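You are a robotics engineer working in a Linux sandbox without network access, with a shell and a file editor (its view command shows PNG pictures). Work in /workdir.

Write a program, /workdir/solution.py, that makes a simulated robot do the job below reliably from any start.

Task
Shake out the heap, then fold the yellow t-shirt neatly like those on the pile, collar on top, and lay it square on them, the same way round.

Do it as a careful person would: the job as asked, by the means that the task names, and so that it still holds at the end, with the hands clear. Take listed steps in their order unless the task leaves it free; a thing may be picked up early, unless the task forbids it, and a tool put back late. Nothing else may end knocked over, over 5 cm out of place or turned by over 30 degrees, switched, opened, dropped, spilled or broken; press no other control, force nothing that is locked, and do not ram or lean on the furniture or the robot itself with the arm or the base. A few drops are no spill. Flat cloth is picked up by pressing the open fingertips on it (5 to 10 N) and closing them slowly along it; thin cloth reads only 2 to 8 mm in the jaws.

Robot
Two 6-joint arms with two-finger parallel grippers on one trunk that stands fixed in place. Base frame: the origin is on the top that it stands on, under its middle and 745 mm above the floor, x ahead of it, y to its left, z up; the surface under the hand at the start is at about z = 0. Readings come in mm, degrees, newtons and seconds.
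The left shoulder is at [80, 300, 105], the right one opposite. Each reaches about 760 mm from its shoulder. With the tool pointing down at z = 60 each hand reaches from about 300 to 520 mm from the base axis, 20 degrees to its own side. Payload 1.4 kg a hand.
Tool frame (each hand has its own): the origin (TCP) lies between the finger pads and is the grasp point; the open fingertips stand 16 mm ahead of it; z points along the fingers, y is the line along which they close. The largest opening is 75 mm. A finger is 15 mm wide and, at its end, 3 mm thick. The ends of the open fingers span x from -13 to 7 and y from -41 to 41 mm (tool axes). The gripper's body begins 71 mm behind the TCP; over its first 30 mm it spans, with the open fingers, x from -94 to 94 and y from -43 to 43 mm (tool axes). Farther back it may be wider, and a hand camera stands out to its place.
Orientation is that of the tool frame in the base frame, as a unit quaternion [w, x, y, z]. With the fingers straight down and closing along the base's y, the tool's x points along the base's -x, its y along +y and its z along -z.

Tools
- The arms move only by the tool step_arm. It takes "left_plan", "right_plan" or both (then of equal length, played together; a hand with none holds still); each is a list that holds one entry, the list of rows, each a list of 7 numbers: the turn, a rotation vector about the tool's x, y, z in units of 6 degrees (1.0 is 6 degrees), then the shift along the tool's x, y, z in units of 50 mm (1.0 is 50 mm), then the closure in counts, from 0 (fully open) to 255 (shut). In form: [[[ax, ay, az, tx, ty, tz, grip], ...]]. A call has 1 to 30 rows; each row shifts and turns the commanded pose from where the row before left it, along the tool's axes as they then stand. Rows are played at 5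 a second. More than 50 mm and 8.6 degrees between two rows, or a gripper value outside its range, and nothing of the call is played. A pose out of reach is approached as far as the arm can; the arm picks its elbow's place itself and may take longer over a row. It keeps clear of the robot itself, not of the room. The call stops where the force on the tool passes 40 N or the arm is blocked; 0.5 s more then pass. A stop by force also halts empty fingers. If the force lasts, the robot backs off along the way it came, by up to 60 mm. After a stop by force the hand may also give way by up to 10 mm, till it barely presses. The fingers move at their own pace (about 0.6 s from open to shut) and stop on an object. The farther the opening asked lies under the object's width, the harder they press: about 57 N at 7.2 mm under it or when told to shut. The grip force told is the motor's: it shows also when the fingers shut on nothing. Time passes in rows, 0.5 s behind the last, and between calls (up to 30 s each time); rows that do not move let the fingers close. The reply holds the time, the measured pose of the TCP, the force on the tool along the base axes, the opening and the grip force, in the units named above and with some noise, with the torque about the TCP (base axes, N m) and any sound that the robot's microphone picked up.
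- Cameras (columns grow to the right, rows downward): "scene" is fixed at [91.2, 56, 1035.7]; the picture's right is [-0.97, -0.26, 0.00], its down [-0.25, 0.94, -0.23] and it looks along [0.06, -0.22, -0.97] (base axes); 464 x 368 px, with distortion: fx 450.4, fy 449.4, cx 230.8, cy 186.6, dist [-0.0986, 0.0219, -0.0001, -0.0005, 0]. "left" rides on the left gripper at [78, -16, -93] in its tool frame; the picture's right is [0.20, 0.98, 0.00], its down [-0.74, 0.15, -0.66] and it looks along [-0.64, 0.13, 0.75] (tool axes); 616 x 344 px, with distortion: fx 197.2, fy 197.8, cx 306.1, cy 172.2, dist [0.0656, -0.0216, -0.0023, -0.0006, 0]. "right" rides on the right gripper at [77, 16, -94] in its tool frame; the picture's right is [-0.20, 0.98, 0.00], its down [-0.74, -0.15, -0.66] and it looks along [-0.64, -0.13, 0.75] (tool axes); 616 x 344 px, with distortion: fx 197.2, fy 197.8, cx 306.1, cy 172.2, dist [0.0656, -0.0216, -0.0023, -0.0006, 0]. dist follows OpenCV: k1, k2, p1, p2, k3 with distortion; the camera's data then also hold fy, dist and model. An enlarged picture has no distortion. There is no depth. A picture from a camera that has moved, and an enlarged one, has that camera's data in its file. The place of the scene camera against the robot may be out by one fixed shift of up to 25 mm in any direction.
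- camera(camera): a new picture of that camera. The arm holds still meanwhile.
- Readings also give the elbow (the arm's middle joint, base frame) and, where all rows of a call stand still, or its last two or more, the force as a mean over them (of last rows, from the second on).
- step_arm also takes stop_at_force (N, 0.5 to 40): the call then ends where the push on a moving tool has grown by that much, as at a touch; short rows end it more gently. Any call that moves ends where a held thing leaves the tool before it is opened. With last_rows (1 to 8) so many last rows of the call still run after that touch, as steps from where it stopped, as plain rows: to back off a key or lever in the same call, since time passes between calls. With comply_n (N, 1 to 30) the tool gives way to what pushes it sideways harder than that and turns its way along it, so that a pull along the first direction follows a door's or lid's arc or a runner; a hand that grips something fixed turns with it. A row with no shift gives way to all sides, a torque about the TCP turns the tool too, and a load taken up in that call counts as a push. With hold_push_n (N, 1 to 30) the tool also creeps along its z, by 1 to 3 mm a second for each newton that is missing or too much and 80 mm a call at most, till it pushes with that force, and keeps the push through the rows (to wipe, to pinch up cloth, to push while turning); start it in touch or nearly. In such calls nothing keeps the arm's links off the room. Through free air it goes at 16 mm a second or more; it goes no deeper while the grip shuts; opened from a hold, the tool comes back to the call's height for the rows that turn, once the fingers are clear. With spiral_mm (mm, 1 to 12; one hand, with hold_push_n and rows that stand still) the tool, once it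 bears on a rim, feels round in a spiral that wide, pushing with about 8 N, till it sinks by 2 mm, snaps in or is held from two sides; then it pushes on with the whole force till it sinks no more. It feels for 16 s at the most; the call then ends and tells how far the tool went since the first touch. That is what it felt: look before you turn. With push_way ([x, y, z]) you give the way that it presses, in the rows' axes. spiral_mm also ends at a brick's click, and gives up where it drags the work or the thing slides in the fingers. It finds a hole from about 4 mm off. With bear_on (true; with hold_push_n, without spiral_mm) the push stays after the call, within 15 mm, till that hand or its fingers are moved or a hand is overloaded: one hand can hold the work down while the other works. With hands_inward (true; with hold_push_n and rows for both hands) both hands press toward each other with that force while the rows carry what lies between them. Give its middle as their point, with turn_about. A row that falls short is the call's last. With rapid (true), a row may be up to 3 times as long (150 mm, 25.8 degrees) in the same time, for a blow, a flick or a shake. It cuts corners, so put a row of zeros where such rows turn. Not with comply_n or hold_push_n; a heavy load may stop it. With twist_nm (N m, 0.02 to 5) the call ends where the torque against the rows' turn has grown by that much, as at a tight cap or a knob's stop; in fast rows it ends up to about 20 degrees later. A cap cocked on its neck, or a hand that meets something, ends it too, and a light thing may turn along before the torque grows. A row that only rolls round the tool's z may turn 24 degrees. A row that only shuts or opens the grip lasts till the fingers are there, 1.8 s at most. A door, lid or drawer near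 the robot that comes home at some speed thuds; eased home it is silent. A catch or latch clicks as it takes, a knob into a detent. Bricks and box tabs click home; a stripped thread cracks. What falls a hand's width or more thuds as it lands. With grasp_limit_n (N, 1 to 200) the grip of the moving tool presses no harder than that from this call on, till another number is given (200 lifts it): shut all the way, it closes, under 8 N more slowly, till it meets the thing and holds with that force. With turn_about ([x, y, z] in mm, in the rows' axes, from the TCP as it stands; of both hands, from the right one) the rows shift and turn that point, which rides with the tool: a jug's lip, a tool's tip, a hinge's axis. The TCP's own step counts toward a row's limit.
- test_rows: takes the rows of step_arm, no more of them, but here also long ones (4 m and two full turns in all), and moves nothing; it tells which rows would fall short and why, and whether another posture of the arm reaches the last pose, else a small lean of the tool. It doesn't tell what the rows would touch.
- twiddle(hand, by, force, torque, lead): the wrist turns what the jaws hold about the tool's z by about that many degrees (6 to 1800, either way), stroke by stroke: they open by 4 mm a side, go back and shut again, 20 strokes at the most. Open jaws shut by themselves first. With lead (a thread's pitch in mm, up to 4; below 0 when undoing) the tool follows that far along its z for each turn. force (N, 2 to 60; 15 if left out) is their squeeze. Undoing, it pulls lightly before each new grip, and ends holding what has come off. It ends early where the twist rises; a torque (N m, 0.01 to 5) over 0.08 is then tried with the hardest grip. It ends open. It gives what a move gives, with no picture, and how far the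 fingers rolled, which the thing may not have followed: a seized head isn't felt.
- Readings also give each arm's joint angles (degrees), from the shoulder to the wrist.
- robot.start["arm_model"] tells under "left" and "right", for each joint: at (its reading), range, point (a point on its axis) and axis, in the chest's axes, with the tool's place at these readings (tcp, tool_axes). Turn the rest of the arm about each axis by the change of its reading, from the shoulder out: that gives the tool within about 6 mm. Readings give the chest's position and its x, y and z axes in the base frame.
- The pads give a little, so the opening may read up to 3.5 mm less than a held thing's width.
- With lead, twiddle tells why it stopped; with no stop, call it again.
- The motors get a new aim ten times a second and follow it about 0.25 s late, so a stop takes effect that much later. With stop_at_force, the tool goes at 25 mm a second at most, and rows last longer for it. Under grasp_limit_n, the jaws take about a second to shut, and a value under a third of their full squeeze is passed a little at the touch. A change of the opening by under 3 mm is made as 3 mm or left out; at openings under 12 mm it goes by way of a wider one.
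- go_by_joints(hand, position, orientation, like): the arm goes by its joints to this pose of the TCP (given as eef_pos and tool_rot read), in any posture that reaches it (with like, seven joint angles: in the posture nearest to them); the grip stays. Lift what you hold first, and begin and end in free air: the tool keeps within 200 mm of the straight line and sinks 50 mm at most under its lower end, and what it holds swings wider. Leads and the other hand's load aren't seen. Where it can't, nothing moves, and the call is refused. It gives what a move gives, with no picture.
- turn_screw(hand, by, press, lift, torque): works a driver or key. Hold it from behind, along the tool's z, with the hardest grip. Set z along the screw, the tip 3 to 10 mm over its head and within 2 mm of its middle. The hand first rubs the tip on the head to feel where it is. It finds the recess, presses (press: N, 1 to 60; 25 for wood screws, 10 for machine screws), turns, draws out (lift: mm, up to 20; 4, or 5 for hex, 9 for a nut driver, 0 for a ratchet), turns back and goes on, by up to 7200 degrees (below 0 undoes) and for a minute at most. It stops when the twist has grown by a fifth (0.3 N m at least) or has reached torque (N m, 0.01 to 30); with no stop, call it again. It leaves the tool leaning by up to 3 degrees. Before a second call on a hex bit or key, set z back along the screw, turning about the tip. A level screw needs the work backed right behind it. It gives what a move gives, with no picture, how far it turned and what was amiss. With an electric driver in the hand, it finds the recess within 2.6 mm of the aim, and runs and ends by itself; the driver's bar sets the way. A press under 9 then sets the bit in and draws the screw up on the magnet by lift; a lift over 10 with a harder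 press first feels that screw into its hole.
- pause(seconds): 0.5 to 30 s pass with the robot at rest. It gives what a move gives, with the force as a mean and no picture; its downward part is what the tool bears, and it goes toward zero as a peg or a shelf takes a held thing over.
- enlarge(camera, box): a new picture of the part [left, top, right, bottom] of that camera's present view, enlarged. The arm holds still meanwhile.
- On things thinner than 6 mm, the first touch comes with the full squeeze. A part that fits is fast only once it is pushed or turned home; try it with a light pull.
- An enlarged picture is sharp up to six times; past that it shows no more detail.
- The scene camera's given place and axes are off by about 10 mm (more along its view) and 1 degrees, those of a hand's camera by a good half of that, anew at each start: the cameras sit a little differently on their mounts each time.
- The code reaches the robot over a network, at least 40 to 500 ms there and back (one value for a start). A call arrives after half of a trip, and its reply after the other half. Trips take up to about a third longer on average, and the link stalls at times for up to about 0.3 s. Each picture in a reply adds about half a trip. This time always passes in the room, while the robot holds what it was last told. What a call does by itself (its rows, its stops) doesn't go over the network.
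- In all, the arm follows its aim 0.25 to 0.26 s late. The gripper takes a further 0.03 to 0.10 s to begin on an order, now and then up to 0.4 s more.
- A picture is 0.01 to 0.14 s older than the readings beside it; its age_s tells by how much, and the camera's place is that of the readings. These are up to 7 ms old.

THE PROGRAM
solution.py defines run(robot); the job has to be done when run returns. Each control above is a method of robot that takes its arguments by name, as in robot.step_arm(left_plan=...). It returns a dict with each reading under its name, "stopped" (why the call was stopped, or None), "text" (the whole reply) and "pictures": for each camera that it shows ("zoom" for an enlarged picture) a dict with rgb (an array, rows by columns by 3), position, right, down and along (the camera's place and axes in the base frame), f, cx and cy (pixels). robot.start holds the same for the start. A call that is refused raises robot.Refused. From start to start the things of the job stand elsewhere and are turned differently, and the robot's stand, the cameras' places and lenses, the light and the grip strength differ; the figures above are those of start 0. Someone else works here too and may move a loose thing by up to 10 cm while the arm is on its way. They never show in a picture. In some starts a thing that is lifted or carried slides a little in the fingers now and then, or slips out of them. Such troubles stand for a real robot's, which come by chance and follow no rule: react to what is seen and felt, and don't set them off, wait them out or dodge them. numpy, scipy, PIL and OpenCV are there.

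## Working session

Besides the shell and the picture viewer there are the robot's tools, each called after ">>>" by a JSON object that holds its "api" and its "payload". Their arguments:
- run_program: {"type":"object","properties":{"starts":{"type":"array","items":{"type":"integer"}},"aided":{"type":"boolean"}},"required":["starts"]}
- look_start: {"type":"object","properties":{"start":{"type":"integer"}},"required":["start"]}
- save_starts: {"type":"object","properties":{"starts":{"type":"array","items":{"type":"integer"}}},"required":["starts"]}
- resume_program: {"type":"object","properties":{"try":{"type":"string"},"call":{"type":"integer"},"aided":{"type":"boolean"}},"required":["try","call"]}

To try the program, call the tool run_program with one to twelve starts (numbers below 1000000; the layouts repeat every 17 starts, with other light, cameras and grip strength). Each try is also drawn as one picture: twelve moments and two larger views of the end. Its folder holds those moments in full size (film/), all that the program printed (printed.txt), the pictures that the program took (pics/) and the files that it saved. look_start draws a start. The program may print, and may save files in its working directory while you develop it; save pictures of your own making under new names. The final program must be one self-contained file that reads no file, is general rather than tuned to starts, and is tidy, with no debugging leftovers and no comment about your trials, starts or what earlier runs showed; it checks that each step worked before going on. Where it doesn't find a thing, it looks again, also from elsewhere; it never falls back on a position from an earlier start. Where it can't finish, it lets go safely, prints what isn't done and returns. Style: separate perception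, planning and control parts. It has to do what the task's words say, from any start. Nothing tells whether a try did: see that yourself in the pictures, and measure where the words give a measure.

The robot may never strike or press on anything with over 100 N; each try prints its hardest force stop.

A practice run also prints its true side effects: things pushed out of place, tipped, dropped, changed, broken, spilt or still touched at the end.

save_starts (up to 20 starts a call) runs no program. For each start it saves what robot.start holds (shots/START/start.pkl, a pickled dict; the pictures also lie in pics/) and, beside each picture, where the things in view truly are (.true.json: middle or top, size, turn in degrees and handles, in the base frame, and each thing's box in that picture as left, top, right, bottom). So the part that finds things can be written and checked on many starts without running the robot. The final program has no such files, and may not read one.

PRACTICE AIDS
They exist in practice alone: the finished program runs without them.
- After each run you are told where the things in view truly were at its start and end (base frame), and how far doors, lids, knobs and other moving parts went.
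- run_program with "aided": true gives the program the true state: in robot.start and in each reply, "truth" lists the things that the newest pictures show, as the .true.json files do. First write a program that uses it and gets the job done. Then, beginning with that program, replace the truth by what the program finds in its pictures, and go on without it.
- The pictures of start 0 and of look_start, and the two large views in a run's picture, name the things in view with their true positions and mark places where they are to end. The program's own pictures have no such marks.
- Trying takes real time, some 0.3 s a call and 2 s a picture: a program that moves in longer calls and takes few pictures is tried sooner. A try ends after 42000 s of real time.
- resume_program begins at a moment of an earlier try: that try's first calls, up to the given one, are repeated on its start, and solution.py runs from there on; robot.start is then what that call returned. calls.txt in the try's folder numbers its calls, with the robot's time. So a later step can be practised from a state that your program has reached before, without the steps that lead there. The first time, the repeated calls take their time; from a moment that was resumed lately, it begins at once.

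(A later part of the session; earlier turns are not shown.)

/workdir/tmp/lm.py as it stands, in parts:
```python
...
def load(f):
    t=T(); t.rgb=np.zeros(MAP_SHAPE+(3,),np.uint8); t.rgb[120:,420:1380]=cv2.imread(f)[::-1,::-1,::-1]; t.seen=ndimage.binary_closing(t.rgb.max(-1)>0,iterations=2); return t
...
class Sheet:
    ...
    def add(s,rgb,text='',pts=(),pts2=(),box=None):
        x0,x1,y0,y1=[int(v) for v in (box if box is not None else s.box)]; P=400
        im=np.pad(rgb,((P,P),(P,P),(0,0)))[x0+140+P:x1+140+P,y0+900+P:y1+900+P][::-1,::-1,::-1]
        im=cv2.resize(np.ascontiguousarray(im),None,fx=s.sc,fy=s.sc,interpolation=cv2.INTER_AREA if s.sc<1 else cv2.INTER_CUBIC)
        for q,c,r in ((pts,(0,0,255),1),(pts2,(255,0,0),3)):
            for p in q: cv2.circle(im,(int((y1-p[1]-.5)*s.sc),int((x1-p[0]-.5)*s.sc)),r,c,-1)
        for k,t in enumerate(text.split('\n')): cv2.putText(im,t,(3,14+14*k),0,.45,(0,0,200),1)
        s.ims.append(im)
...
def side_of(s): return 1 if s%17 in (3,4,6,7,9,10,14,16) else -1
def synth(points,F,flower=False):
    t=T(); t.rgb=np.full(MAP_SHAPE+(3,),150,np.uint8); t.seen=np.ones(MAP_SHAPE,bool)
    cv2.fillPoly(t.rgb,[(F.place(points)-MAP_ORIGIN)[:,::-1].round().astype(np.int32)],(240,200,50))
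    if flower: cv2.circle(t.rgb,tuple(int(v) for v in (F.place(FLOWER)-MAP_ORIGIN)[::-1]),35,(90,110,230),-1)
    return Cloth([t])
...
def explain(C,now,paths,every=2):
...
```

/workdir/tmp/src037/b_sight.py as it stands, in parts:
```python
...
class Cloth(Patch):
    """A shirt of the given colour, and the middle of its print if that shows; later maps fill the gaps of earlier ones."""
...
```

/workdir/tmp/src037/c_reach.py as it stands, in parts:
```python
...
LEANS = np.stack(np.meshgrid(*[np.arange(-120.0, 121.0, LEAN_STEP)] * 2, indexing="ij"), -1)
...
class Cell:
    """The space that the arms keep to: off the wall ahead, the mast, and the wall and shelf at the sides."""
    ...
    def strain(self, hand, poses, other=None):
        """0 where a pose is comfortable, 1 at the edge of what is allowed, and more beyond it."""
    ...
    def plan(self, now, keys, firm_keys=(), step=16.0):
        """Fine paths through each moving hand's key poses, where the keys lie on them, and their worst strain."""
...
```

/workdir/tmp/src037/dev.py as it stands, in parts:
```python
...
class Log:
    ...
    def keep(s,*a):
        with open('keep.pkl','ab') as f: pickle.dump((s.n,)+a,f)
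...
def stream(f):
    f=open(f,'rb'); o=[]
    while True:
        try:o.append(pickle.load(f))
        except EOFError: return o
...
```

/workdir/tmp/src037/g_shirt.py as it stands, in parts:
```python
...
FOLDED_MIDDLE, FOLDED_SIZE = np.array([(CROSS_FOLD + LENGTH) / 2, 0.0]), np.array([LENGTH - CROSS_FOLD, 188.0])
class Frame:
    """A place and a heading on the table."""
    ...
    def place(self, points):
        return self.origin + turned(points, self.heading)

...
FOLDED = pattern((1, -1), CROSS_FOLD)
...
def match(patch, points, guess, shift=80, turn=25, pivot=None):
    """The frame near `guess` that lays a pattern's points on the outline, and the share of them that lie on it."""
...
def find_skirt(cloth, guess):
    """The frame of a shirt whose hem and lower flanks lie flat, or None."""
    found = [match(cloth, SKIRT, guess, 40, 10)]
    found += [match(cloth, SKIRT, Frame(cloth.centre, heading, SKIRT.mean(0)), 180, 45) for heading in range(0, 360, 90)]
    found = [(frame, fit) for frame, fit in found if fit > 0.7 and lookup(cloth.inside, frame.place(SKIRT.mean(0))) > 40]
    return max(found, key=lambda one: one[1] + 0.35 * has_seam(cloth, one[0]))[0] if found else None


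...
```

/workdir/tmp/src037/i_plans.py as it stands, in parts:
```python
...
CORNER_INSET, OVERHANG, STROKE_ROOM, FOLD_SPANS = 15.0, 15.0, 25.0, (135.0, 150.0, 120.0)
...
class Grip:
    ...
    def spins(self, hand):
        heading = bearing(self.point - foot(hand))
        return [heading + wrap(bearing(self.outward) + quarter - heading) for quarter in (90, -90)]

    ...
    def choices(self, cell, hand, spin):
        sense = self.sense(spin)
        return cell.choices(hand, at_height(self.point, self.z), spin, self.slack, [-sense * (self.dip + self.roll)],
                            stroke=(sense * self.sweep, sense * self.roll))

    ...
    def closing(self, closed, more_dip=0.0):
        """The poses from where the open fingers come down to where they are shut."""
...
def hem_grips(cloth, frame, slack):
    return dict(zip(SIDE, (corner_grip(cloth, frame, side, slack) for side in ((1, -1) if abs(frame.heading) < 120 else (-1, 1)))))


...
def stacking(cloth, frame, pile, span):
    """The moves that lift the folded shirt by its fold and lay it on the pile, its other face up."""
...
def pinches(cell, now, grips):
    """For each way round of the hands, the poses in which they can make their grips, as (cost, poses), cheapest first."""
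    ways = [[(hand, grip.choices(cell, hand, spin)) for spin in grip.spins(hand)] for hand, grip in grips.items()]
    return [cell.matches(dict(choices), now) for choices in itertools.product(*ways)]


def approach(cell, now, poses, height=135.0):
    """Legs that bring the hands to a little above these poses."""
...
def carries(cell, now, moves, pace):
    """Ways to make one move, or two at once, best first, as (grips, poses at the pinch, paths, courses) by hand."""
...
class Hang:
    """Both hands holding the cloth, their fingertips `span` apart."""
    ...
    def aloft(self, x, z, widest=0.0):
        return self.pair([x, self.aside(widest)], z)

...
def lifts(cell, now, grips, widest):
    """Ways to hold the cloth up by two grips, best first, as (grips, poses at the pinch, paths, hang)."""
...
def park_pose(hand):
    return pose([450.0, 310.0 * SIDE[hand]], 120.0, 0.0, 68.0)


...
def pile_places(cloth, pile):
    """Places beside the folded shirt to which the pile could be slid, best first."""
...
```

View /workdir/tmp/a.png

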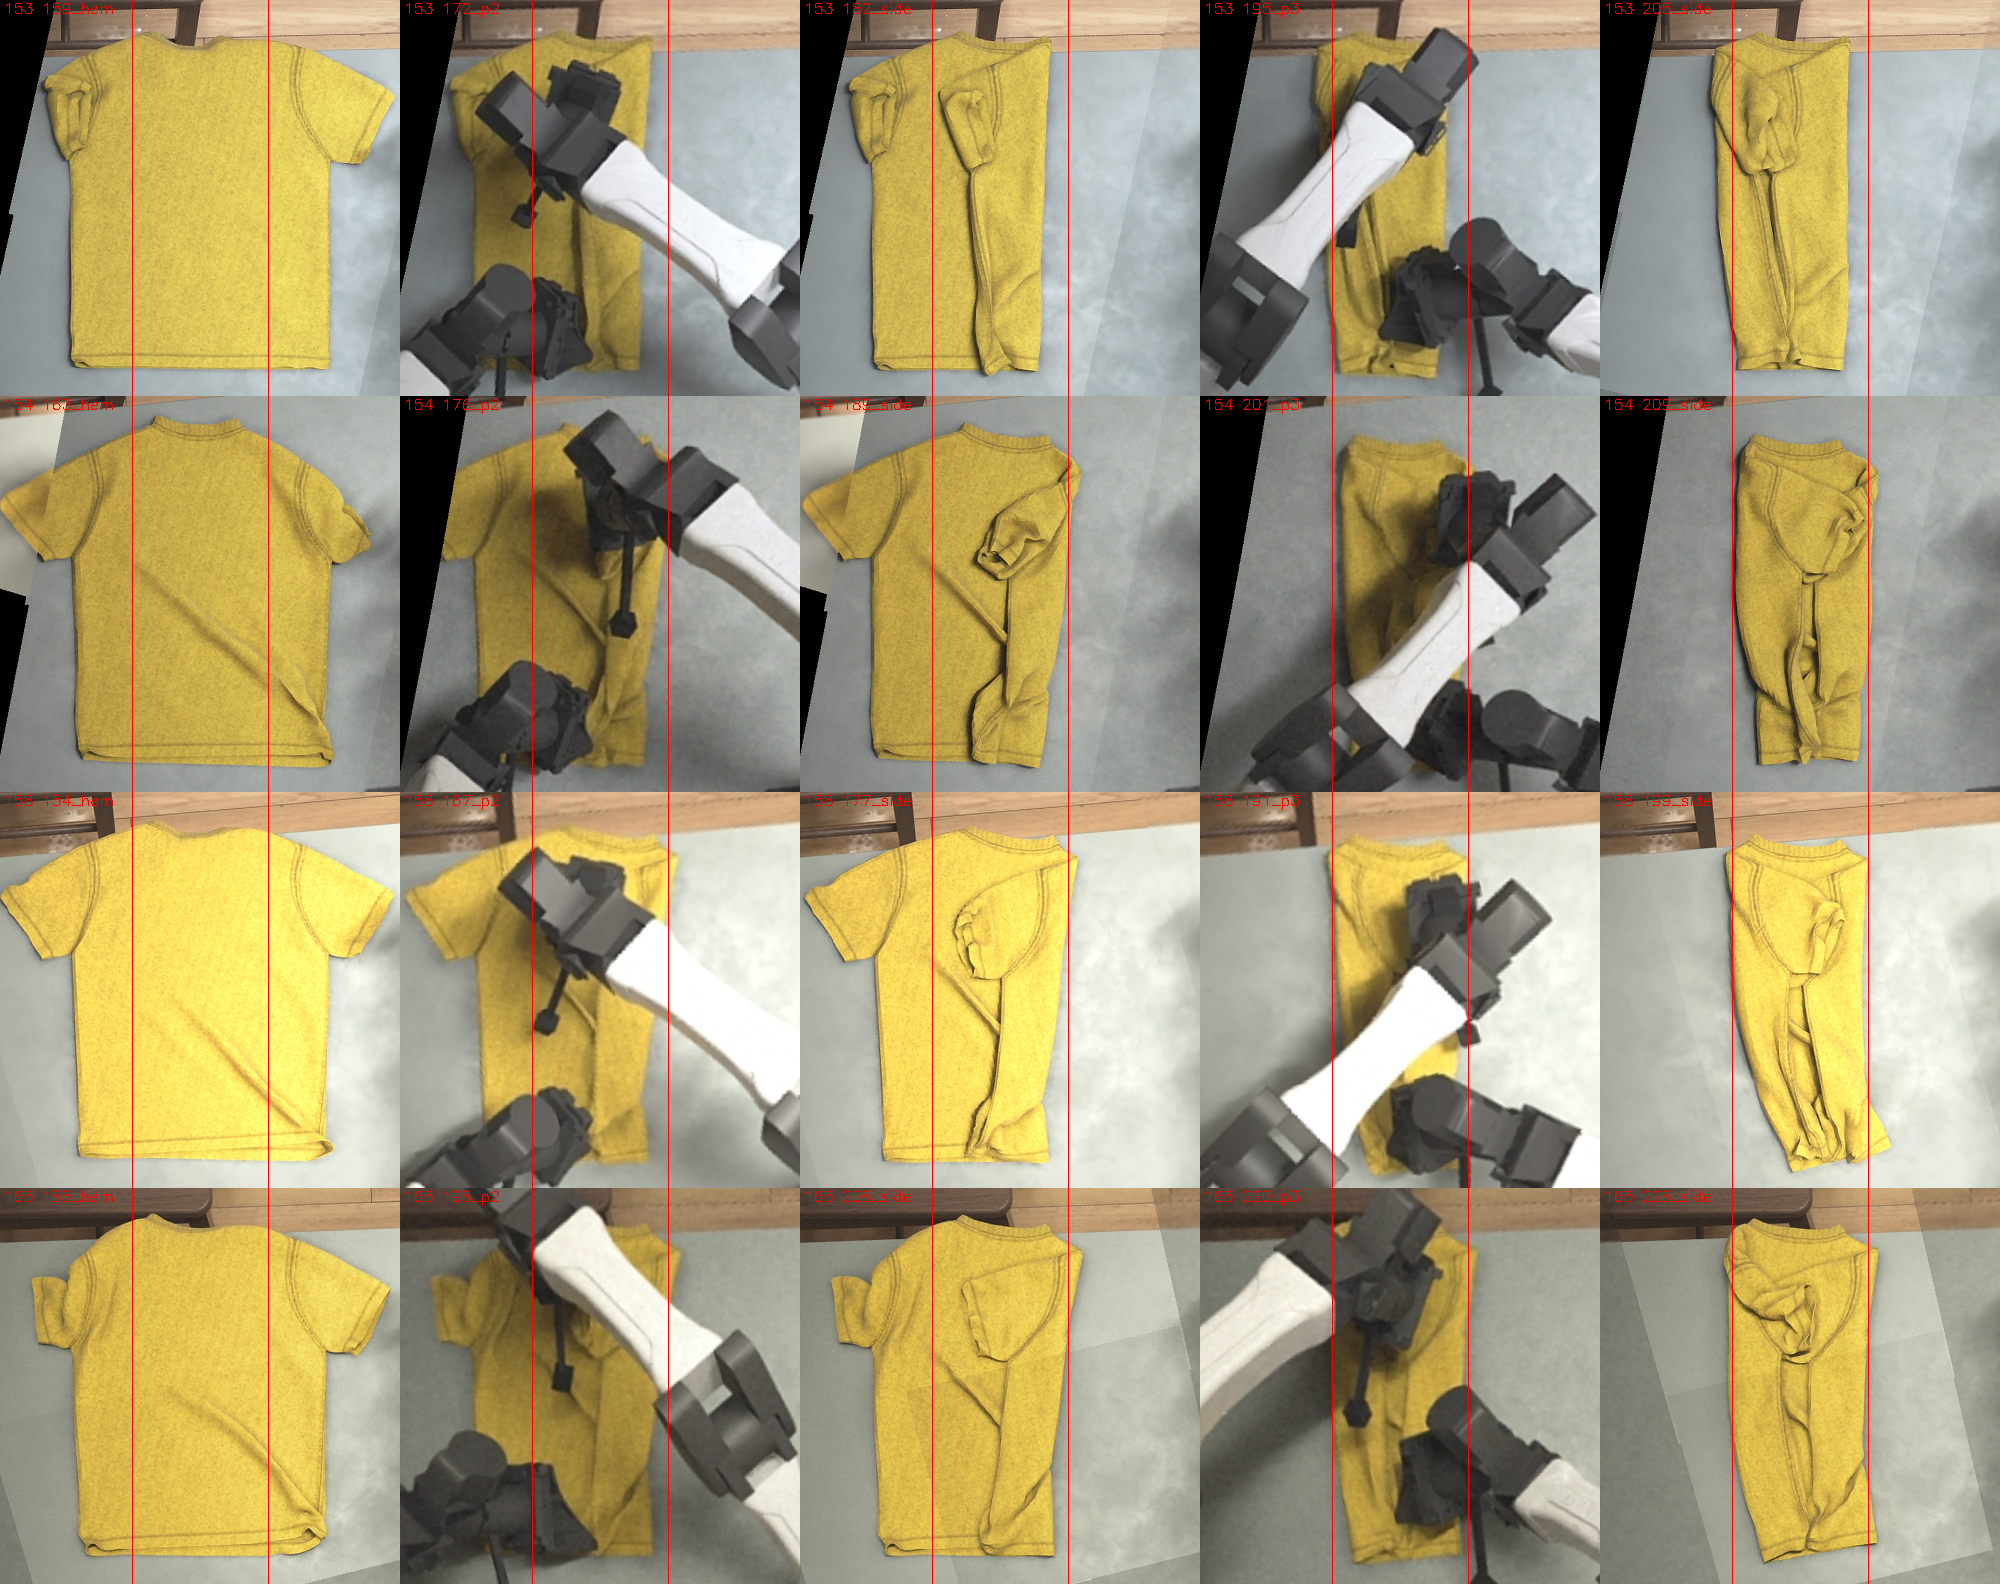

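```bash
cd /workdir/tmp; for s in 153 154 156 157 158 159 160 162 163 165 167 169; do echo "== $s: $(grep -E '^# (located|Setback|Missed|Slipped|packet|margins|one by)' ../runs/037_start$s/log.txt | sed -E 's/^# located ([a-z]+) \[[^]]*\] ([-0-9.]+) ([0-9.]+).*/\1:\3/; s/^# margins (\[[^]]*\]).*/M\1/; s/^# //' | tr '\n' ' ' | cut -c1-900)"; done
```

```text
== 153: cuff:0.75 cuff:0.99 hem:0.87 hem:0.88 side:0.65 side:0.94 half:0.82 packet [216.5 184. ] M[ 17.1   1.8 -16.6   5.5] Setback the shirt does not lie square on the pile cuff:0.32 Missed the fingers did not catch the cloth hem:0.69 Missed the fingers did not catch the cloth hem:0.67 Missed the fingers did not catch the cloth hem:0.67 Setback no way to lay the shirt down Setback the yellow shirt is not in view 
== 154: cuff:0.79 cuff:0.97 hem:0.87 hem:0.87 side:0.88 side:0.79 half:0.94 packet [223.5 178.2] M[11.3 -3.4  1.8  6.2] 
== 156: cuff:0.66 cuff:0.95 hem:0.92 hem:0.92 sidehang:0.97 side:1.0 half:0.81 packet [220.7 183.7] M[-0.5 26.1  7.9  6.2] Setback the shirt does not lie square on the pile cuff:0.31 cuff:0.49 hem:0.78 sidehang:0.81 rehang:0.95 rehang:0.84 rehang:0.79 side:0.75 Missed the fingers did not catch the cloth half:0.75 half:0.82 packet [224.6 177.6] Missed the fingers did not catch the cloth half:0.82 M[  7.9  20.3   3.3 -15.6] 
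== 157: cuff:0.37 cuff:0.68 hem:0.3 cuff:0.91 cuff:1.0 hem:0.84 flank:0.83 cuff:0.42 cuff:0.49 hem:0.68 flank:0.68 cuff:0.41 Setback the shirt does not come to lie flat cuff:0.58 cuff:0.42 cuff:0.45 cuff:0.46 hem:0.77 flank:0.64 cuff:0.62 hem:0.52 hem:0.34 Setback the shirt does not come to lie flat cuff:0.45 cuff:0.69 hem:0.53 cuff:0.73 hem:0.85 sidehang:0.84 rehang:0.97 side:0.94 tuck:0.99 half:0.98 packet [228.6 178.1] M[ 6.4 22.7  1.8  7.5] Setback the shirt does not lie square on the pile 
== 158: cuff:0.81 cuff:0.96 hem:0.93 hem:0.93 side:0.75 side:0.7 tuck:0.8 Missed the fingers did not catch the cloth half:0.72 half:0.95 packet [220.6 178. ] M[12.  20.3  6.2 12.3] Setback the shirt does not lie square on the pile cuff:0.46 hem:0.31 cuff:0.39 cuff:0.72 hem:0.59 hem:0.8 side:0.87 side:0.78 Missed the fingers did not catch the cloth half:0.73 half:0.77 packet [208.3 179.1] M[ 9.1 11.4 -3.  -1.7] 
== 159: cuff:0.64 cuff:0.92 hem:0.99 hem:0.98 sidehang:0.91 rehang:0.85 rehang:0.86 side:0.98 half:0.77 packet [223.8 194.6] M[ 6.3  3.6  3.4 12.8] 
== 160: cuff:0.79 cuff:0.97 hem:0.88 hem:0.88 sidehang:1.0 side:0.8 half:0.76 packet [226.2 191. ] M[ 1.5 13.8  1.1 23.8] Setback the shirt does not lie square on the pile cuff:0.5 cuff:0.46 cuff:0.85 hem:0.81 sidehang:0.77 rehang:0.87 rehang:0.84 rehang:0.86 Setback one side of the shirt stays folded under cuff:0.42 cuff:0.47 cuff:0.69 Missed the fingers did not catch the cloth hem:0.97 Slipped Setback no way to lay the shirt down 
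== 162: cuff:0.69 cuff:0.95 hem:0.74 hem:0.75 sidehang:0.89 rehang:0.92 rehang:0.83 side:0.94 tuck:0.99 half:0.8 packet [218.7 200. ] M[-3.6 17.6 10.  23.7] Setback the shirt does not lie square on the pile cuff:0.46 cuff:0.5 cuff:0.37 cuff:0.68 hem:0.23 cuff:0.7 hem:0.86 flank:0.73 cuff:0.38 Setback the shirt does not come to lie flat cuff:0.54 cuff:0.67 hem:0.84 hem:0.88 flank:0.55 cuff:0.35 cuff:0.38 hem:0.74 flank:0.51 cuff:0.49 Setback the shirt does not come to lie flat 
== 163: cuff:0.65 cuff:0.97 hem:0.91 hem:0.9 sidehang:0.95 side:0.98 Missed the fingers did not catch the cloth half:0.84 half:0.9 packet [230.8 185.7] Setback there is no place where both hands reach the pile cuff:0.36 cuff:0.48 cuff:0.51 hem:0.79 sidehang:0.87 rehang:0.86 rehang:0.85 rehang:0.75 Setback one side of the shirt stays folded under cuff:0.42 cuff:0.49 cuff:0.68 Missed the fingers did not catch the cloth hem:0.98 Missed the fingers did not catch the cloth hem:0.99 Missed the fingers did not catch the cloth hem:0.83 hem:0.35 hem:0.77 Setback the shirt slipped from the fingers 
== 165: cuff:0.8 cuff:0.99 hem:0.81 hem:0.82 side:0.82 side:0.7 tuck:0.77 half:0.69 packet [210.5 188.2] M[ 7.  18.8 22.5 13.7] Setback the shirt does not lie square on the pile cuff:0.36 cuff:0.48 cuff:0.4 cuff:0.41 cuff:0.38 cuff:0.41 cuff:0.41 cuff:0.27 Setback the shirt does not come to lie flat cuff:0.29 cuff:0.41 cuff:0.41 cuff:0.38 cuff:0.86 hem:0.75 flank:0.49 cuff:0.37 cuff:0.67 Setback the shirt does not come to lie flat 
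== 167: cuff:0.72 cuff:0.97 cuff:0.86 cuff:0.99 cuff:0.78 cuff:0.69 hem:0.76 sidehang:0.98 rehang:0.9 rehang:0.92 rehang:0.82 Setback one side of the shirt stays folded under cuff:0.42 cuff:0.44 cuff:0.68 Missed the fingers did not catch the cloth hem:0.95 hem:0.7 sidehang:0.75 rehang:0.83 side:0.97 half:0.96 packet [220.  181.2] M[ 17.1  24.    1.1 -10.4] 
== 169: cuff:0.75 cuff:0.96 cuff:0.79 cuff:0.97 Slipped cuff:0.68 hem:0.82 sidehang:0.69 rehang:0.68 rehang:0.7 rehang:0.69 Setback one side of the shirt stays folded under cuff:0.63 cuff:0.46 hem:0.77 flank:0.6 cuff:0.54 hem:0.72 flank:0.97 hem:0.75 sidehang:0.94 side:0.97 tuck:0.98 half:1.0 packet [228.5 181.2] Missed the fingers did not catch the cloth half:0.99 M[ 6.3 48.5 24.2 -4.1] Setback the shirt does not lie square on the pile cuff:0.36 cuff:0.4 cuff:0.36 cuff:0.58 hem:0.43 hem:0.6 cuff:0.39 cuff:0.45 Setback the shirt does not come to lie flat 
```

```bash
cd /workdir/tmp; cat > r3.py <<'E'
from lm import *
from i_plans import *
import re
now={h:park_pose(h) for h in SIDE}
for run,s in (('037',167),('037',169)):
    d=f'/workdir/runs/{run}_start{s}'; M=stream(d+'/maps.pkl'); m=[m for m in M if m[0][8:-4]=='cuff'][1]
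    st=[k for k in stream(d+'/keep.pkl') if k[1]=='state'][0]
    C=Cell(); C.open_side=side_of(s); C.offsets=st[2]
    c=Cloth([load(d+'/'+m[0])]); F=find_skirt(c,Frame([480,45],180)); print(s,F.origin,F.heading,{h:np.degrees(o) for h,o in C.offsets.items()})
    for slack in ((9,-27),(54,-63)):
        G=hem_grips(c,F,slack); print(slack,{h:g.point for h,g in G.items()})
        for h,g in G.items(): print(' ',h,[(round(sp),len(g.choices(C,h,sp)[0])) for sp in g.spins(h)])
        P=pinches(C,now,G); print('  pinches',[len(p) for p in P])
        W=list(lifts(C,now,G,0)); print('  lifts',len(W))
        for w in W[:3]:
            try: approach(C,now,{h:g.closing(w[1][h])[0] for h,g in G.items()}); print('   ok')
            except NoWay as e: print('   ',e)
E
python r3.py; for s in ../runs/029_* ../runs/037_*; do grep -m2 "^# located cuff" $s/log.txt | tail -1 | cut -c1-60 | sed "s|^|${s##*/} |"; done
```

```text
167 [504.6  66.7] -176.32559288415092 {'left': array([ 0.5,  0.5, -0.2, -1.4, -0.6, -0. ]), 'right': array([-0.6,  0.7, -0.5, -1.5,  0.8,  1.2])}
(9, -27) {'left': array([465.2, 215.8]), 'right': array([487.1, -83.2])}
  left [(94, 27), (-86, 38)]
  right [(94, 18), (-86, 10)]
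  pinches [40, 40, 40, 40]
  lifts 0
(54, -63) {'left': array([465.2, 215.8]), 'right': array([487.1, -83.2])}
  left [(94, 62), (-86, 93)]
  right [(94, 50), (-86, 18)]
  pinches [40, 40, 40, 40]
  lifts 0
169 [501.1  73.1] -174.77647845649005 {'left': array([ 1.3,  0.6, -0.5, -1. , -2.9,  0.4]), 'right': array([ 0.4,  0.6, -0.4, -1.3, -1.4, -0.3])}
(9, -27) {'left': array([457.4, 220.1]), 'right': array([484.9, -77.9])}
  left [(95, 27), (-85, 38)]
  right [(95, 18), (-85, 9)]
  pinches [40, 40, 40, 40]
  lifts 0
(54, -63) {'left': array([457.4, 220.1]), 'right': array([484.9, -77.9])}
  left [(95, 67), (-85, 99)]
  right [(95, 51), (-85, 19)]
  pinches [40, 40, 40, 40]
  lifts 0
029_start136 # located cuff [497.6 -20.6] 177.8 0.95 103471.0
029_start137 # located cuff [508.6 -31.6] 179.5 0.99 108478.0
029_start138 # located cuff [512.2 -37.4] 176.7 1.0 103975.0
029_start139 # located cuff [491.9  38.9] -177.6 0.93 100215.0
029_start140 # located cuff [489.5  51.7] 172.9 0.44 79322.0
029_start141 # located cuff [517.  -44.5] 173.8 1.0 110339.0
029_start142 # located cuff [480.5  59.4] -172.7 0.96 100291.0
029_start143 # located cuff [483.8  67.7] -177.0 0.95 104582.0
029_start145 # located cuff [503.4  55.5] -175.3 0.94 105772.0
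029_start146 # located cuff [503.5  55.9] -175.4 0.93 102259.0
029_start149 # located cuff [520.7 -51.4] 177.0 0.97 103439.0
029_start150 # located cuff [492.1  54.9] -178.7 0.91 100550.0
037_start153 # located cuff [513.3 -43.5] 177.3 0.99 110704.0
037_start154 # located cuff [498.2 -49.1] -179.6 0.97 105474.0
037_start156 # located cuff [498.7  65.4] -173.7 0.95 101768.0
037_start157 # located cuff [303.2 -19.9] 70.2 0.68 74639.0
037_start158 # located cuff [494.4 -41.2] -174.8 0.96 105482.0
037_start159 # located cuff [499.8  50.8] -177.3 0.92 101704.0
037_start160 # located cuff [492.4  51.8] -171.5 0.97 102516.0
037_start162 # located cuff [527.4  60.9] -172.6 0.95 100885.0
037_start163 # located cuff [479.4  70.9] -177.1 0.97 101218.0
037_start165 # located cuff [510.  -33.5] 179.1 0.99 110179.0
037_start167 # located cuff [504.5  66.7] -176.3 0.97 102409.0
037_start169 # located cuff [501.1  73.2] -174.8 0.96 103479.0
```

```bash
cd /workdir/tmp; cat >> r3.py <<'E'
    G=hem_grips(c,F,(9,-27)); 
    orig=C.rows; n=[0]
    def rows(now,keys,firm,pace,tp):
        r=orig(now,keys,firm,pace,tp)
        if r is None and n[0]<4:
            n[0]+=1; p,marks,st=C.plan(now,keys,firm,16.); print('strain',round(st,2),marks); explain(C,now,p,2)
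        return r
    C.rows=rows; list(lifts(C,now,G,0)); break
E
python r3.py | cut -c1-200
```

```text
167 [504.6  66.7] -176.32559288415092 {'left': array([ 0.5,  0.5, -0.2, -1.4, -0.6, -0. ]), 'right': array([-0.6,  0.7, -0.5, -1.5,  0.8,  1.2])}
(9, -27) {'left': array([465.2, 215.8]), 'right': array([487.1, -83.2])}
  left [(94, 27), (-86, 38)]
  right [(94, 18), (-86, 10)]
  pinches [40, 40, 40, 40]
  lifts 0
(54, -63) {'left': array([465.2, 215.8]), 'right': array([487.1, -83.2])}
  left [(94, 62), (-86, 93)]
  right [(94, 50), (-86, 18)]
  pinches [40, 40, 40, 40]
  lifts 0
strain 1.89 [ 0  4 17 23 31]
0  [467, 219, 17, -86, -7, -12] j4:15 rm30 cl33 | [488, -91, 17, 85, -5, 29] j4:20 rm18 cl19 | 183 [6, 6]
28  [538, 203, 408, -91, 92, -19] j6:35 rm64 cl102 | [538, -107, 409, 58, 103, -39] j6:4 rm42 cl-1 | 100 [6, 5]
30  [546, 203, 438, -91, 96, -19] j6:35 rm60 cl94 | [546, -106, 439, 54, 99, -46] j6:2 rm26 cl-2 | 88 [6, 5]
strain 1.89 [ 0  4 12 26 34]
0  [467, 219, 17, -86, -7, -12] j4:15 rm30 cl33 | [488, -91, 17, 85, -5, 29] j4:20 rm18 cl19 | 183 [6, 6]
30  [534, 203, 393, -91, 90, -18] j6:36 rm63 cl106 | [535, -107, 394, 60, 105, -34] j6:7 rm51 cl-1 | 105 [6, 6]
32  [542, 203, 423, -91, 94, -19] j6:35 rm64 cl98 | [542, -106, 424, 56, 100, -42] j6:4 rm34 cl-4 | 93 [6, 5]
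34  [550, 203, 453, -91, 98, -19] j6:35 rm56 cl90 | [550, -105, 454, 52, 97, -49] j6:0 rm18 cl-0 | 81 [6, 5]
strain 1.89 [ 0  4 17 23 31]
0  [466, 220, 17, -68, -3, -14] j4:20 rm33 cl32 | [488, -91, 17, 85, -5, 29] j4:20 rm18 cl19 | 188 [6, 6]
28  [538, 203, 410, -73, 92, -19] j6:53 rm63 cl102 | [538, -107, 409, 58, 103, -39] j6:4 rm42 cl-1 | 107 [6, 6]
30  [546, 203, 440, -73, 96, -19] j6:53 rm55 cl95 | [546, -106, 439, 54, 99, -46] j6:2 rm26 cl-2 | 96 [6, 5]
strain 1.89 [ 0  4 12 26 34]
0  [466, 220, 17, -68, -3, -14] j4:20 rm33 cl32 | [488, -91, 17, 85, -5, 29] j4:20 rm18 cl19 | 188 [6, 6]
30  [534, 203, 395, -73, 90, -18] j6:54 rm62 cl105 | [535, -107, 394, 60, 105, -34] j6:7 rm51 cl-1 | 112 [6, 6]
32  [542, 203, 425, -73, 94, -19] j6:53 rm59 cl98 | [542, -106, 424, 56, 100, -42] j6:4 rm34 cl-4 | 101 [6, 5]
34  [550, 203, 455, -73, 98, -19] j6:53 rm51 cl91 | [550, -105, 454, 52, 97, -49] j6:0 rm18 cl-0 | 89 [6, 5]
```

```bash
cd /workdir/tmp; cat > r4.py <<'E'
from lm import *
from i_plans import *
for g in (1,):
  C=Cell(); C.open_side=g
  for span,x,z in ((310,565,455),(310,565,435),(310,620,435),(310,620,414),(470,565,455),(470,575,460),(400,565,455)):
    print('span',span,x,z)
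    for h in SIDE:
        o=''
        for sp in range(-110,111,10):
            H=Hang(C,span,{'left':sp,'right':sp}); p=H.aloft(x,z)[h]
            tr=np.broadcast_to(p,LEANS.shape[:2]+(6,)).copy(); tr[...,4:]+=LEANS; ok=(np.linalg.norm(tr[...,4:],axis=-1)<112)&(np.linalg.norm(LEANS,axis=-1)<=30)
            o+=' %d:%.1f/%.1f'%(sp,C.strain(h,p),C.strain(h,tr[ok]).min())
        if h=='right': print(' ',h,o)
E
python r4.py
```

```text
span 310 565 455
  right  -110:5.8/2.3 -100:5.8/2.3 -90:5.8/2.3 -80:5.9/2.9 -70:6.0/2.8 -60:6.0/2.3 -50:6.0/1.8 -40:5.9/1.5 -30:5.7/1.9 -20:5.6/1.9 -10:5.3/1.6 0:5.1/1.0 10:4.8/0.9 20:4.6/0.9 30:4.3/0.5 40:4.1/0.3 50:3.9/0.4 60:3.9/0.9 70:3.9/0.9 80:3.9/0.9 90:3.9/0.9 100:3.9/0.9 110:3.9/0.9
span 310 565 435
  right  -110:5.6/2.2 -100:5.6/2.2 -90:5.6/2.2 -80:5.8/2.8 -70:5.8/2.8 -60:5.9/2.1 -50:5.9/1.6 -40:5.8/2.1 -30:5.7/1.7 -20:5.5/1.4 -10:5.3/0.9 0:5.1/0.4 10:4.9/0.0 20:4.6/0.0 30:4.4/0.3 40:4.1/0.2 50:3.9/0.4 60:3.9/0.4 70:3.9/0.4 80:3.9/0.4 90:3.9/0.4 100:3.9/0.4 110:3.9/0.4
span 310 620 435
  right  -110:4.7/1.4 -100:4.7/1.4 -90:4.7/1.4 -80:4.7/1.4 -70:4.7/1.2 -60:4.6/0.9 -50:4.4/0.5 -40:4.2/0.0 -30:3.8/0.0 -20:3.4/0.0 -10:2.9/0.5 0:2.4/0.2 10:1.9/0.0 20:1.5/0.0 30:1.2/0.0 40:1.0/0.0 50:1.0/0.0 60:1.0/0.0 70:1.0/0.0 80:1.0/0.0 90:1.0/0.0 100:1.0/0.0 110:1.0/0.0
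span 310 620 414
  right  -110:4.6/1.3 -100:4.6/1.3 -90:4.6/1.3 -80:4.6/1.3 -70:4.6/1.1 -60:4.6/0.9 -50:4.4/0.5 -40:4.2/0.0 -30:3.9/0.0 -20:3.5/0.0 -10:3.1/0.0 0:2.7/0.0 10:2.3/0.0 20:1.9/0.0 30:1.6/0.0 40:1.4/0.0 50:1.3/0.0 60:1.3/0.0 70:1.3/0.0 80:1.3/0.0 90:1.3/0.0 100:1.3/0.0 110:1.3/0.0
span 470 565 455
  right  -110:5.8/2.3 -100:5.8/2.3 -90:5.8/2.3 -80:5.9/2.9 -70:6.0/2.8 -60:6.0/2.3 -50:6.0/1.8 -40:5.9/1.5 -30:5.7/1.9 -20:5.6/1.9 -10:5.3/1.6 0:5.1/1.0 10:4.8/0.9 20:4.6/0.9 30:4.3/0.5 40:4.1/0.3 50:3.9/0.4 60:3.9/0.9 70:3.9/0.9 80:3.9/0.9 90:3.9/0.9 100:3.9/0.9 110:3.9/0.9
span 470 575 460
  right  -110:5.7/2.7 -100:5.7/2.7 -90:5.7/2.7 -80:5.8/3.4 -70:5.8/2.2 -60:5.8/1.7 -50:5.8/1.4 -40:5.7/2.0 -30:5.5/1.9 -20:5.3/1.2 -10:5.0/1.3 0:4.7/1.0 10:4.4/0.5 20:4.2/0.3 30:3.9/0.0 40:3.7/0.2 50:3.5/0.7 60:3.5/0.7 70:3.5/0.7 80:3.5/0.7 90:3.5/0.7 100:3.5/0.7 110:3.5/0.7
span 400 565 455
  right  -110:5.8/2.3 -100:5.8/2.3 -90:5.8/2.3 -80:5.9/2.9 -70:6.0/2.8 -60:6.0/2.3 -50:6.0/1.8 -40:5.9/1.5 -30:5.7/1.9 -20:5.6/1.9 -10:5.3/1.6 0:5.1/1.0 10:4.8/0.9 20:4.6/0.9 30:4.3/0.5 40:4.1/0.3 50:3.9/0.4 60:3.9/0.9 70:3.9/0.9 80:3.9/0.9 90:3.9/0.9 100:3.9/0.9 110:3.9/0.9
```

```bash
cd /workdir/tmp; grep -E "^# (located|pile|goal|Setback)" ../runs/037_start163/log.txt | head -14 | cut -c1-200; for s in ../runs/029_* ../runs/037_*; do echo "${s##*/} $(grep -m1 -A400 '^# packet\|^# located half' $s/log.txt | grep -E '^# (located half|goal|pile \[)' | head -5 | cut -c3-42 | tr '\n' '|')"; done; cat > r5.py <<'E'
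from lm import *
from i_plans import *
now={h:park_pose(h) for h in SIDE}
run,s='037',163
d=f'/workdir/runs/{run}_start{s}'; M=stream(d+'/maps.pkl'); m=[m for m in M if m[0][8:-4]=='half'][1]
st=[k for k in stream(d+'/keep.pkl') if k[1]=='state'][1]
C=Cell(); C.open_side=side_of(s); C.offsets=st[2]
c=Cloth([load(d+'/'+m[0])]); F=match(c,FOLDED,Frame([281,262],-87),20,10)[0]; print(F.origin,F.heading,c.outline.min(0),c.outline.max(0))
for span in FOLD_SPANS:
  pile=next(pile_places(c,Frame([150,600],10,FOLDED_MIDDLE))); C.pile=pile; print(pile.place(FOLDED_MIDDLE),pile.heading)
  mv=stacking(c,F,pile,span)
  for hands in itertools.permutations(SIDE,2):
    grips,courses=(dict(zip(hands,p)) for p in zip(*mv))
    print(span,hands,{h:g.point for h,g in grips.items()},[[len(g.choices(C,h,sp)[0]) for sp in g.spins(h)] for h,g in grips.items()],[len(p) for p in pinches(C,now,grips)])
  print(len(list(carries(C,now,mv,45))))
E
python r5.py
```

```text
# pile at [136.7 590. ] 37614.0 [ 59.  633.1]
# pile [ 62.2 654.4] -4.2 0.81 42752.0 [278.6   1.3] [('t-s', 233.0, 32.0, 73.0), ('pin', 96.0, 604.0, -92.0), ('gre', 106.0, 605.0, -94.0), ('oar', 101.0, 608.0, -93.0)]
# located cuff [490.7  66.5] -176.4 0.65 100495.0
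# located cuff [479.4  70.9] -177.1 0.97 101218.0
# located hem [145.9   8.1] 5.8 0.91 144305.0
# located hem [141.9   5.3] 6.0 0.9 143839.0
# located sidehang [307.7 214.1] -88.4 0.95 103536.0
# located side [297.1 218.5] -85.2 0.98 66629.0
# located half [268.6 253.1] -83.9 0.84 67954.0
# located half [280.8 262.3] -86.6 0.9 36847.0
# pile [ 72.  608.1] 0.0 0.97 37027.0 [288.3   1. ] [('t-s', 307.0, -51.0, 60.0), ('pin', 96.0, 604.0, -92.0), ('gre', 106.0, 605.0, -94.0), ('oar', 101.0, 608.0, -93.0)]
# Setback there is no place where both hands reach the pile
# located cuff [509.6  78.6] 177.4 0.36 56312.0
# located cuff [553.6  80.5] -164.5 0.48 112149.0
029_start136 located half [ 99.4 -21.7] 3.1 0.97 3628|pile [ 346.3 -629.9] -165.6 0.97 36372.0|goal [ 365.1 -229.1] -184.0|pile [ 391.2 -231.9] -178.0 0.99 36958.0|
029_start137 located half [108.5  31.8] -9.5 0.87 359|pile [ 382.7 -597.8] -161.6 0.97 36747.0|goal [ 365.1 -260.1] -184.0|pile [ 396.5 -264. ] -175.5 0.98 37446.0|
029_start138 located half [144.3 -20.4] 4.3 0.86 3873|pile [ 317.8 -541. ] 157.1 0.96 35783.0 |goal [ 365.1 -234.1] 176.0|pile [ 361.1 -240. ] 171.0 0.99 36883.0 |
029_start139 located half [290.6 209.6] -83.2 0.75 41|pile [ 97.1 539.6] -3.1 0.95 34979.0 [29|goal [414.9 142.1] -4.0|pile [413.3 156.4] -1.2 0.97 35994.0 [29|
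029_start140 located half [275.3 205.4] -85.7 0.77 40|pile [ 92.2 571.6] -2.9 0.9 34284.0 [292|goal [414.9 135.1] -4.0|pile [418.3 144.9] -1.9 0.96 35832.0 [29|
029_start141 located half [136.1 -29.5] 6.3 0.86 3816|pile [ 301.9 -489.3] 178.1 0.97 36507.0 |goal [ 365.1 -235.1] 176.0|pile [ 355.  -238.9] 176.3 0.74 28095.0 |
029_start142 located half [276.7 213.9] -85.0 0.7 402|pile [163.6 566.3] 32.9 0.96 35415.0 [29|goal [414.7 155.5] 8.874450433459003|pile [419.9 167.2] 15.9 0.99 36363.0 [28|
029_start143 located half [295.1 210.1] -84.7 0.93 70|located half [271.7 206.6] -80.3 0.8 393|pile [151.7 676.9] 21.6 0.98 37291.0 [28|goal [415.  139.6] -2.419229628052733|pile [412.1 142.8] 3.3 0.99 36929.0 [289|
029_start145 located half [290.2 204.8] -86.4 1.0 382|pile [ 54.8 589.9] -15.6 0.97 36050.0 [2|goal [414.9 133.1] -4.0|pile [422.9 138.7] -2.3 0.98 36397.0 [29|
029_start146 located half [290.8 201.9] -85.6 0.89 65|located half [303.8 205.9] -87.6 0.99 36|pile [ 71.8 603.4] -0.0 0.97 37772.0 [28|goal [414.9 131.1] -4.0|pile [416. 131.] -1.6 0.99 36196.0 [289.|
029_start149 located half [158.7 -32.6] 5.3 0.94 3617|pile [ 422.8 -589.1] 153.3 0.96 35666.0 |goal [ 365.1 -229.1] 176.0|pile [ 383.1 -223.2] 171.1 0.99 37952.0 |
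029_start150 located half [330.1 217.7] -94.2 0.83 40|pile [ 71.2 573.6] 1.1 0.97 36333.0 [289|goal [414.9 147.1] -4.0|pile [426.  173.8] -1.1 0.99 37187.0 [28|
037_start153 located half [166.   -6.4] 5.5 0.82 3387|pile [ 345.7 -629.8] -165.8 0.96 36451.0|goal [ 365.1 -202.1] -184.0|pile [ 390.6 -207.4] -179.1 0.99 37414.0|pile [ 390.7 -207.5] -179.2 0.99 37398.0|
037_start154 located half [123.6   0.7] -5.7 0.94 357|pile [ 389.1 -597.9] -160.9 0.93 35194.0|goal [ 365.1 -260.1] -184.0|pile [ 385.5 -260.5] -173.1 0.98 36945.0|
037_start156 located half [303.8 205.3] -89.8 0.81 35|pile [ 95. 540.] -2.5 0.96 35307.0 [293.|goal [414.9 129.1] -4.0|pile [415.5 129.8] -2.5 0.99 36767.0 [28|pile [415.5 130.1] -2.5 0.99 36784.0 [28|
037_start157 located half [324.4 214. ] -92.6 0.98 35|pile [ 91.9 580.6] -3.5 0.95 34436.0 [29|goal [414.9 137.1] -4.0|pile [410.9 147.4] -2.6 0.97 35971.0 [29|
037_start158 located half [113.5  34.2] -9.7 0.72 613|located half [115.8  18.1] -6.5 0.95 349|pile [ 302.  -489.7] 177.9 0.93 35296.0 |goal [ 365.1 -248.1] 176.0|pile [ 355.8 -246.8] 177.5 0.98 36232.0 |
037_start159 located half [280.5 213.2] -79.5 0.77 37|pile [162.9 565.3] 32.0 0.94 34919.0 [29|goal [414.8 156.7] 7.987388999506834|pile [427.8 157.1] 16.7 0.97 36513.0 [29|
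037_start160 located half [260.8 205.5] -86.4 0.76 38|pile [155.1 675.6] 22.1 0.96 35810.0 [28|goal [415.  129.4] -1.89369493942678|pile [396.4 127.7] 4.1 0.95 35125.0 [292|pile [396.3 128. ] 4.0 0.95 35134.0 [292|
037_start162 located half [329.5 207.8] -88.8 0.8 382|pile [ 58.9 592.1] -15.6 0.97 37678.0 [2|goal [414.9 131.1] -4.0|pile [426.4 148.6] -2.6 0.99 36554.0 [29|pile [426.9 149. ] -2.7 0.99 36576.0 [29|
037_start163 located half [268.6 253.1] -83.9 0.84 67|located half [280.8 262.3] -86.6 0.9 368|pile [ 72.  608.1] 0.0 0.97 37027.0 [288|
037_start165 located half [142.2 -40.1] 5.6 0.69 3449|pile [ 322.8 -567.2] 174.0 0.96 35451.0 |goal [ 365.1 -239.1] 176.0|pile [ 376.6 -234.5] 175.4 0.97 35821.0 |pile [ 376.5 -234.7] 175.2 0.97 35826.0 |
037_start167 located half [286.3 217. ] -84.9 0.96 35|pile [ 74.6 578.9] 0.9 0.97 36858.0 [288|goal [414.9 144.1] -4.0|pile [406.6 156.6] -2.6 0.99 36828.0 [29|
037_start169 located half [285.1 230.1] -87.6 1.0 367|pile [152.8 573.9] -4.9 0.99 37403.0 [28|goal [414.9 161.1] -4.0|pile [411.4 165.1] -3.9 0.98 36599.0 [28|located half [298. 241.] -86.6 0.99 3682|
[280.9 262.3] -86.60179400359581 [ 209. -174.] [397.  60.]
[414.9 194.1] -4.0
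135.0 ('left', 'right') {'left': array([363.5,  15. ]), 'right': array([228.7,   7. ])} [[12, 64], [28, 50]] [0, 0, 32, 2]
135.0 ('right', 'left') {'right': array([363.5,  15. ]), 'left': array([228.7,   7. ])} [[5, 26], [31, 63]] [0, 0, 0, 0]
0
[414.9 194.1] -4.0
150.0 ('left', 'right') {'left': array([371. ,  14.7]), 'right': array([221.3,   5.8])} [[12, 61], [26, 49]] [0, 0, 36, 11]
150.0 ('right', 'left') {'right': array([371. ,  14.7]), 'left': array([221.3,   5.8])} [[3, 25], [29, 62]] [0, 0, 3, 0]
0
[414.9 194.1] -4.0
120.0 ('left', 'right') {'left': array([356.,  15.]), 'right': array([236.2,   7.9])} [[12, 67], [28, 52]] [0, 0, 11, 6]
120.0 ('right', 'left') {'right': array([356.,  15.]), 'left': array([236.2,   7.9])} [[6, 28], [31, 68]] [0, 0, 0, 0]
0
```

```bash
cd /workdir/tmp; cat > r6.py <<'E'
from lm import *
from i_plans import *
now={h:park_pose(h) for h in SIDE}
g=int(sys.argv[1]); C=Cell(); C.open_side=g
mid,hd,home=((305,-115),-86,Frame([100,600],5,FOLDED_MIDDLE)) if g>0 else ((455,0),0,Frame([350,-580],180,FOLDED_MIDDLE))
for dx,dy,dh in [(0,0,0),(0,25,0),(0,40,0),(0,55,0),(0,-40,0),(-40,0,0),(40,0,0),(0,0,12),(0,0,-12),(0,25,10),(-25,25,0),(25,25,0)]:
    F=Frame(np.add(mid,(dx,dy)),hd+dh,FOLDED_MIDDLE); c=synth(FOLDED,F); t=time.time(); r=None
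    for k,pile in enumerate(pile_places(c,home)):
        C.pile=pile
        for span in FOLD_SPANS:
            if any(carries(C,now,stacking(c,F,pile,span),45)): r=(k,span,round(C.last_cost,1)); break
        if r or k>3: break
    print(g,dx,dy,dh,r,round(time.time()-t),flush=True)
E
python r6.py 1 > o1.txt & python r6.py -1 > o2.txt; wait; cat o1.txt o2.txt
```

```text
1 0 0 0 (0, 135.0, np.float64(8.5)) 3
1 0 25 0 (0, 135.0, np.float64(11.3)) 1
1 0 40 0 (0, 135.0, np.float64(14.3)) 3
1 0 55 0 (0, 135.0, np.float64(25.3)) 4
1 0 -40 0 (0, 135.0, np.float64(8.6)) 4
1 -40 0 0 (0, 135.0, np.float64(9.4)) 3
1 40 0 0 (0, 135.0, np.float64(12.1)) 3
1 0 0 12 (0, 135.0, np.float64(6.8)) 1
1 0 0 -12 (0, 135.0, np.float64(8.2)) 3
1 0 25 10 (0, 135.0, np.float64(8.0)) 1
1 -25 25 0 (0, 135.0, np.float64(10.8)) 1
1 25 25 0 (0, 135.0, np.float64(11.6)) 1
-1 0 0 0 (0, 135.0, np.float64(10.2)) 1
-1 0 25 0 (0, 135.0, np.float64(10.2)) 1
-1 0 40 0 (0, 135.0, np.float64(9.5)) 1
-1 0 55 0 (0, 135.0, np.float64(9.3)) 1
-1 0 -40 0 (0, 135.0, np.float64(11.3)) 1
-1 -40 0 0 (0, 135.0, np.float64(10.7)) 0
-1 40 0 0 (0, 135.0, np.float64(9.8)) 1
-1 0 0 12 (0, 135.0, np.float64(10.8)) 1
-1 0 0 -12 (0, 135.0, np.float64(10.7)) 1
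-1 0 25 10 (0, 135.0, np.float64(9.9)) 1
-1 -25 25 0 (0, 135.0, np.float64(10.3)) 1
-1 25 25 0 (0, 135.0, np.float64(9.6)) 1
```

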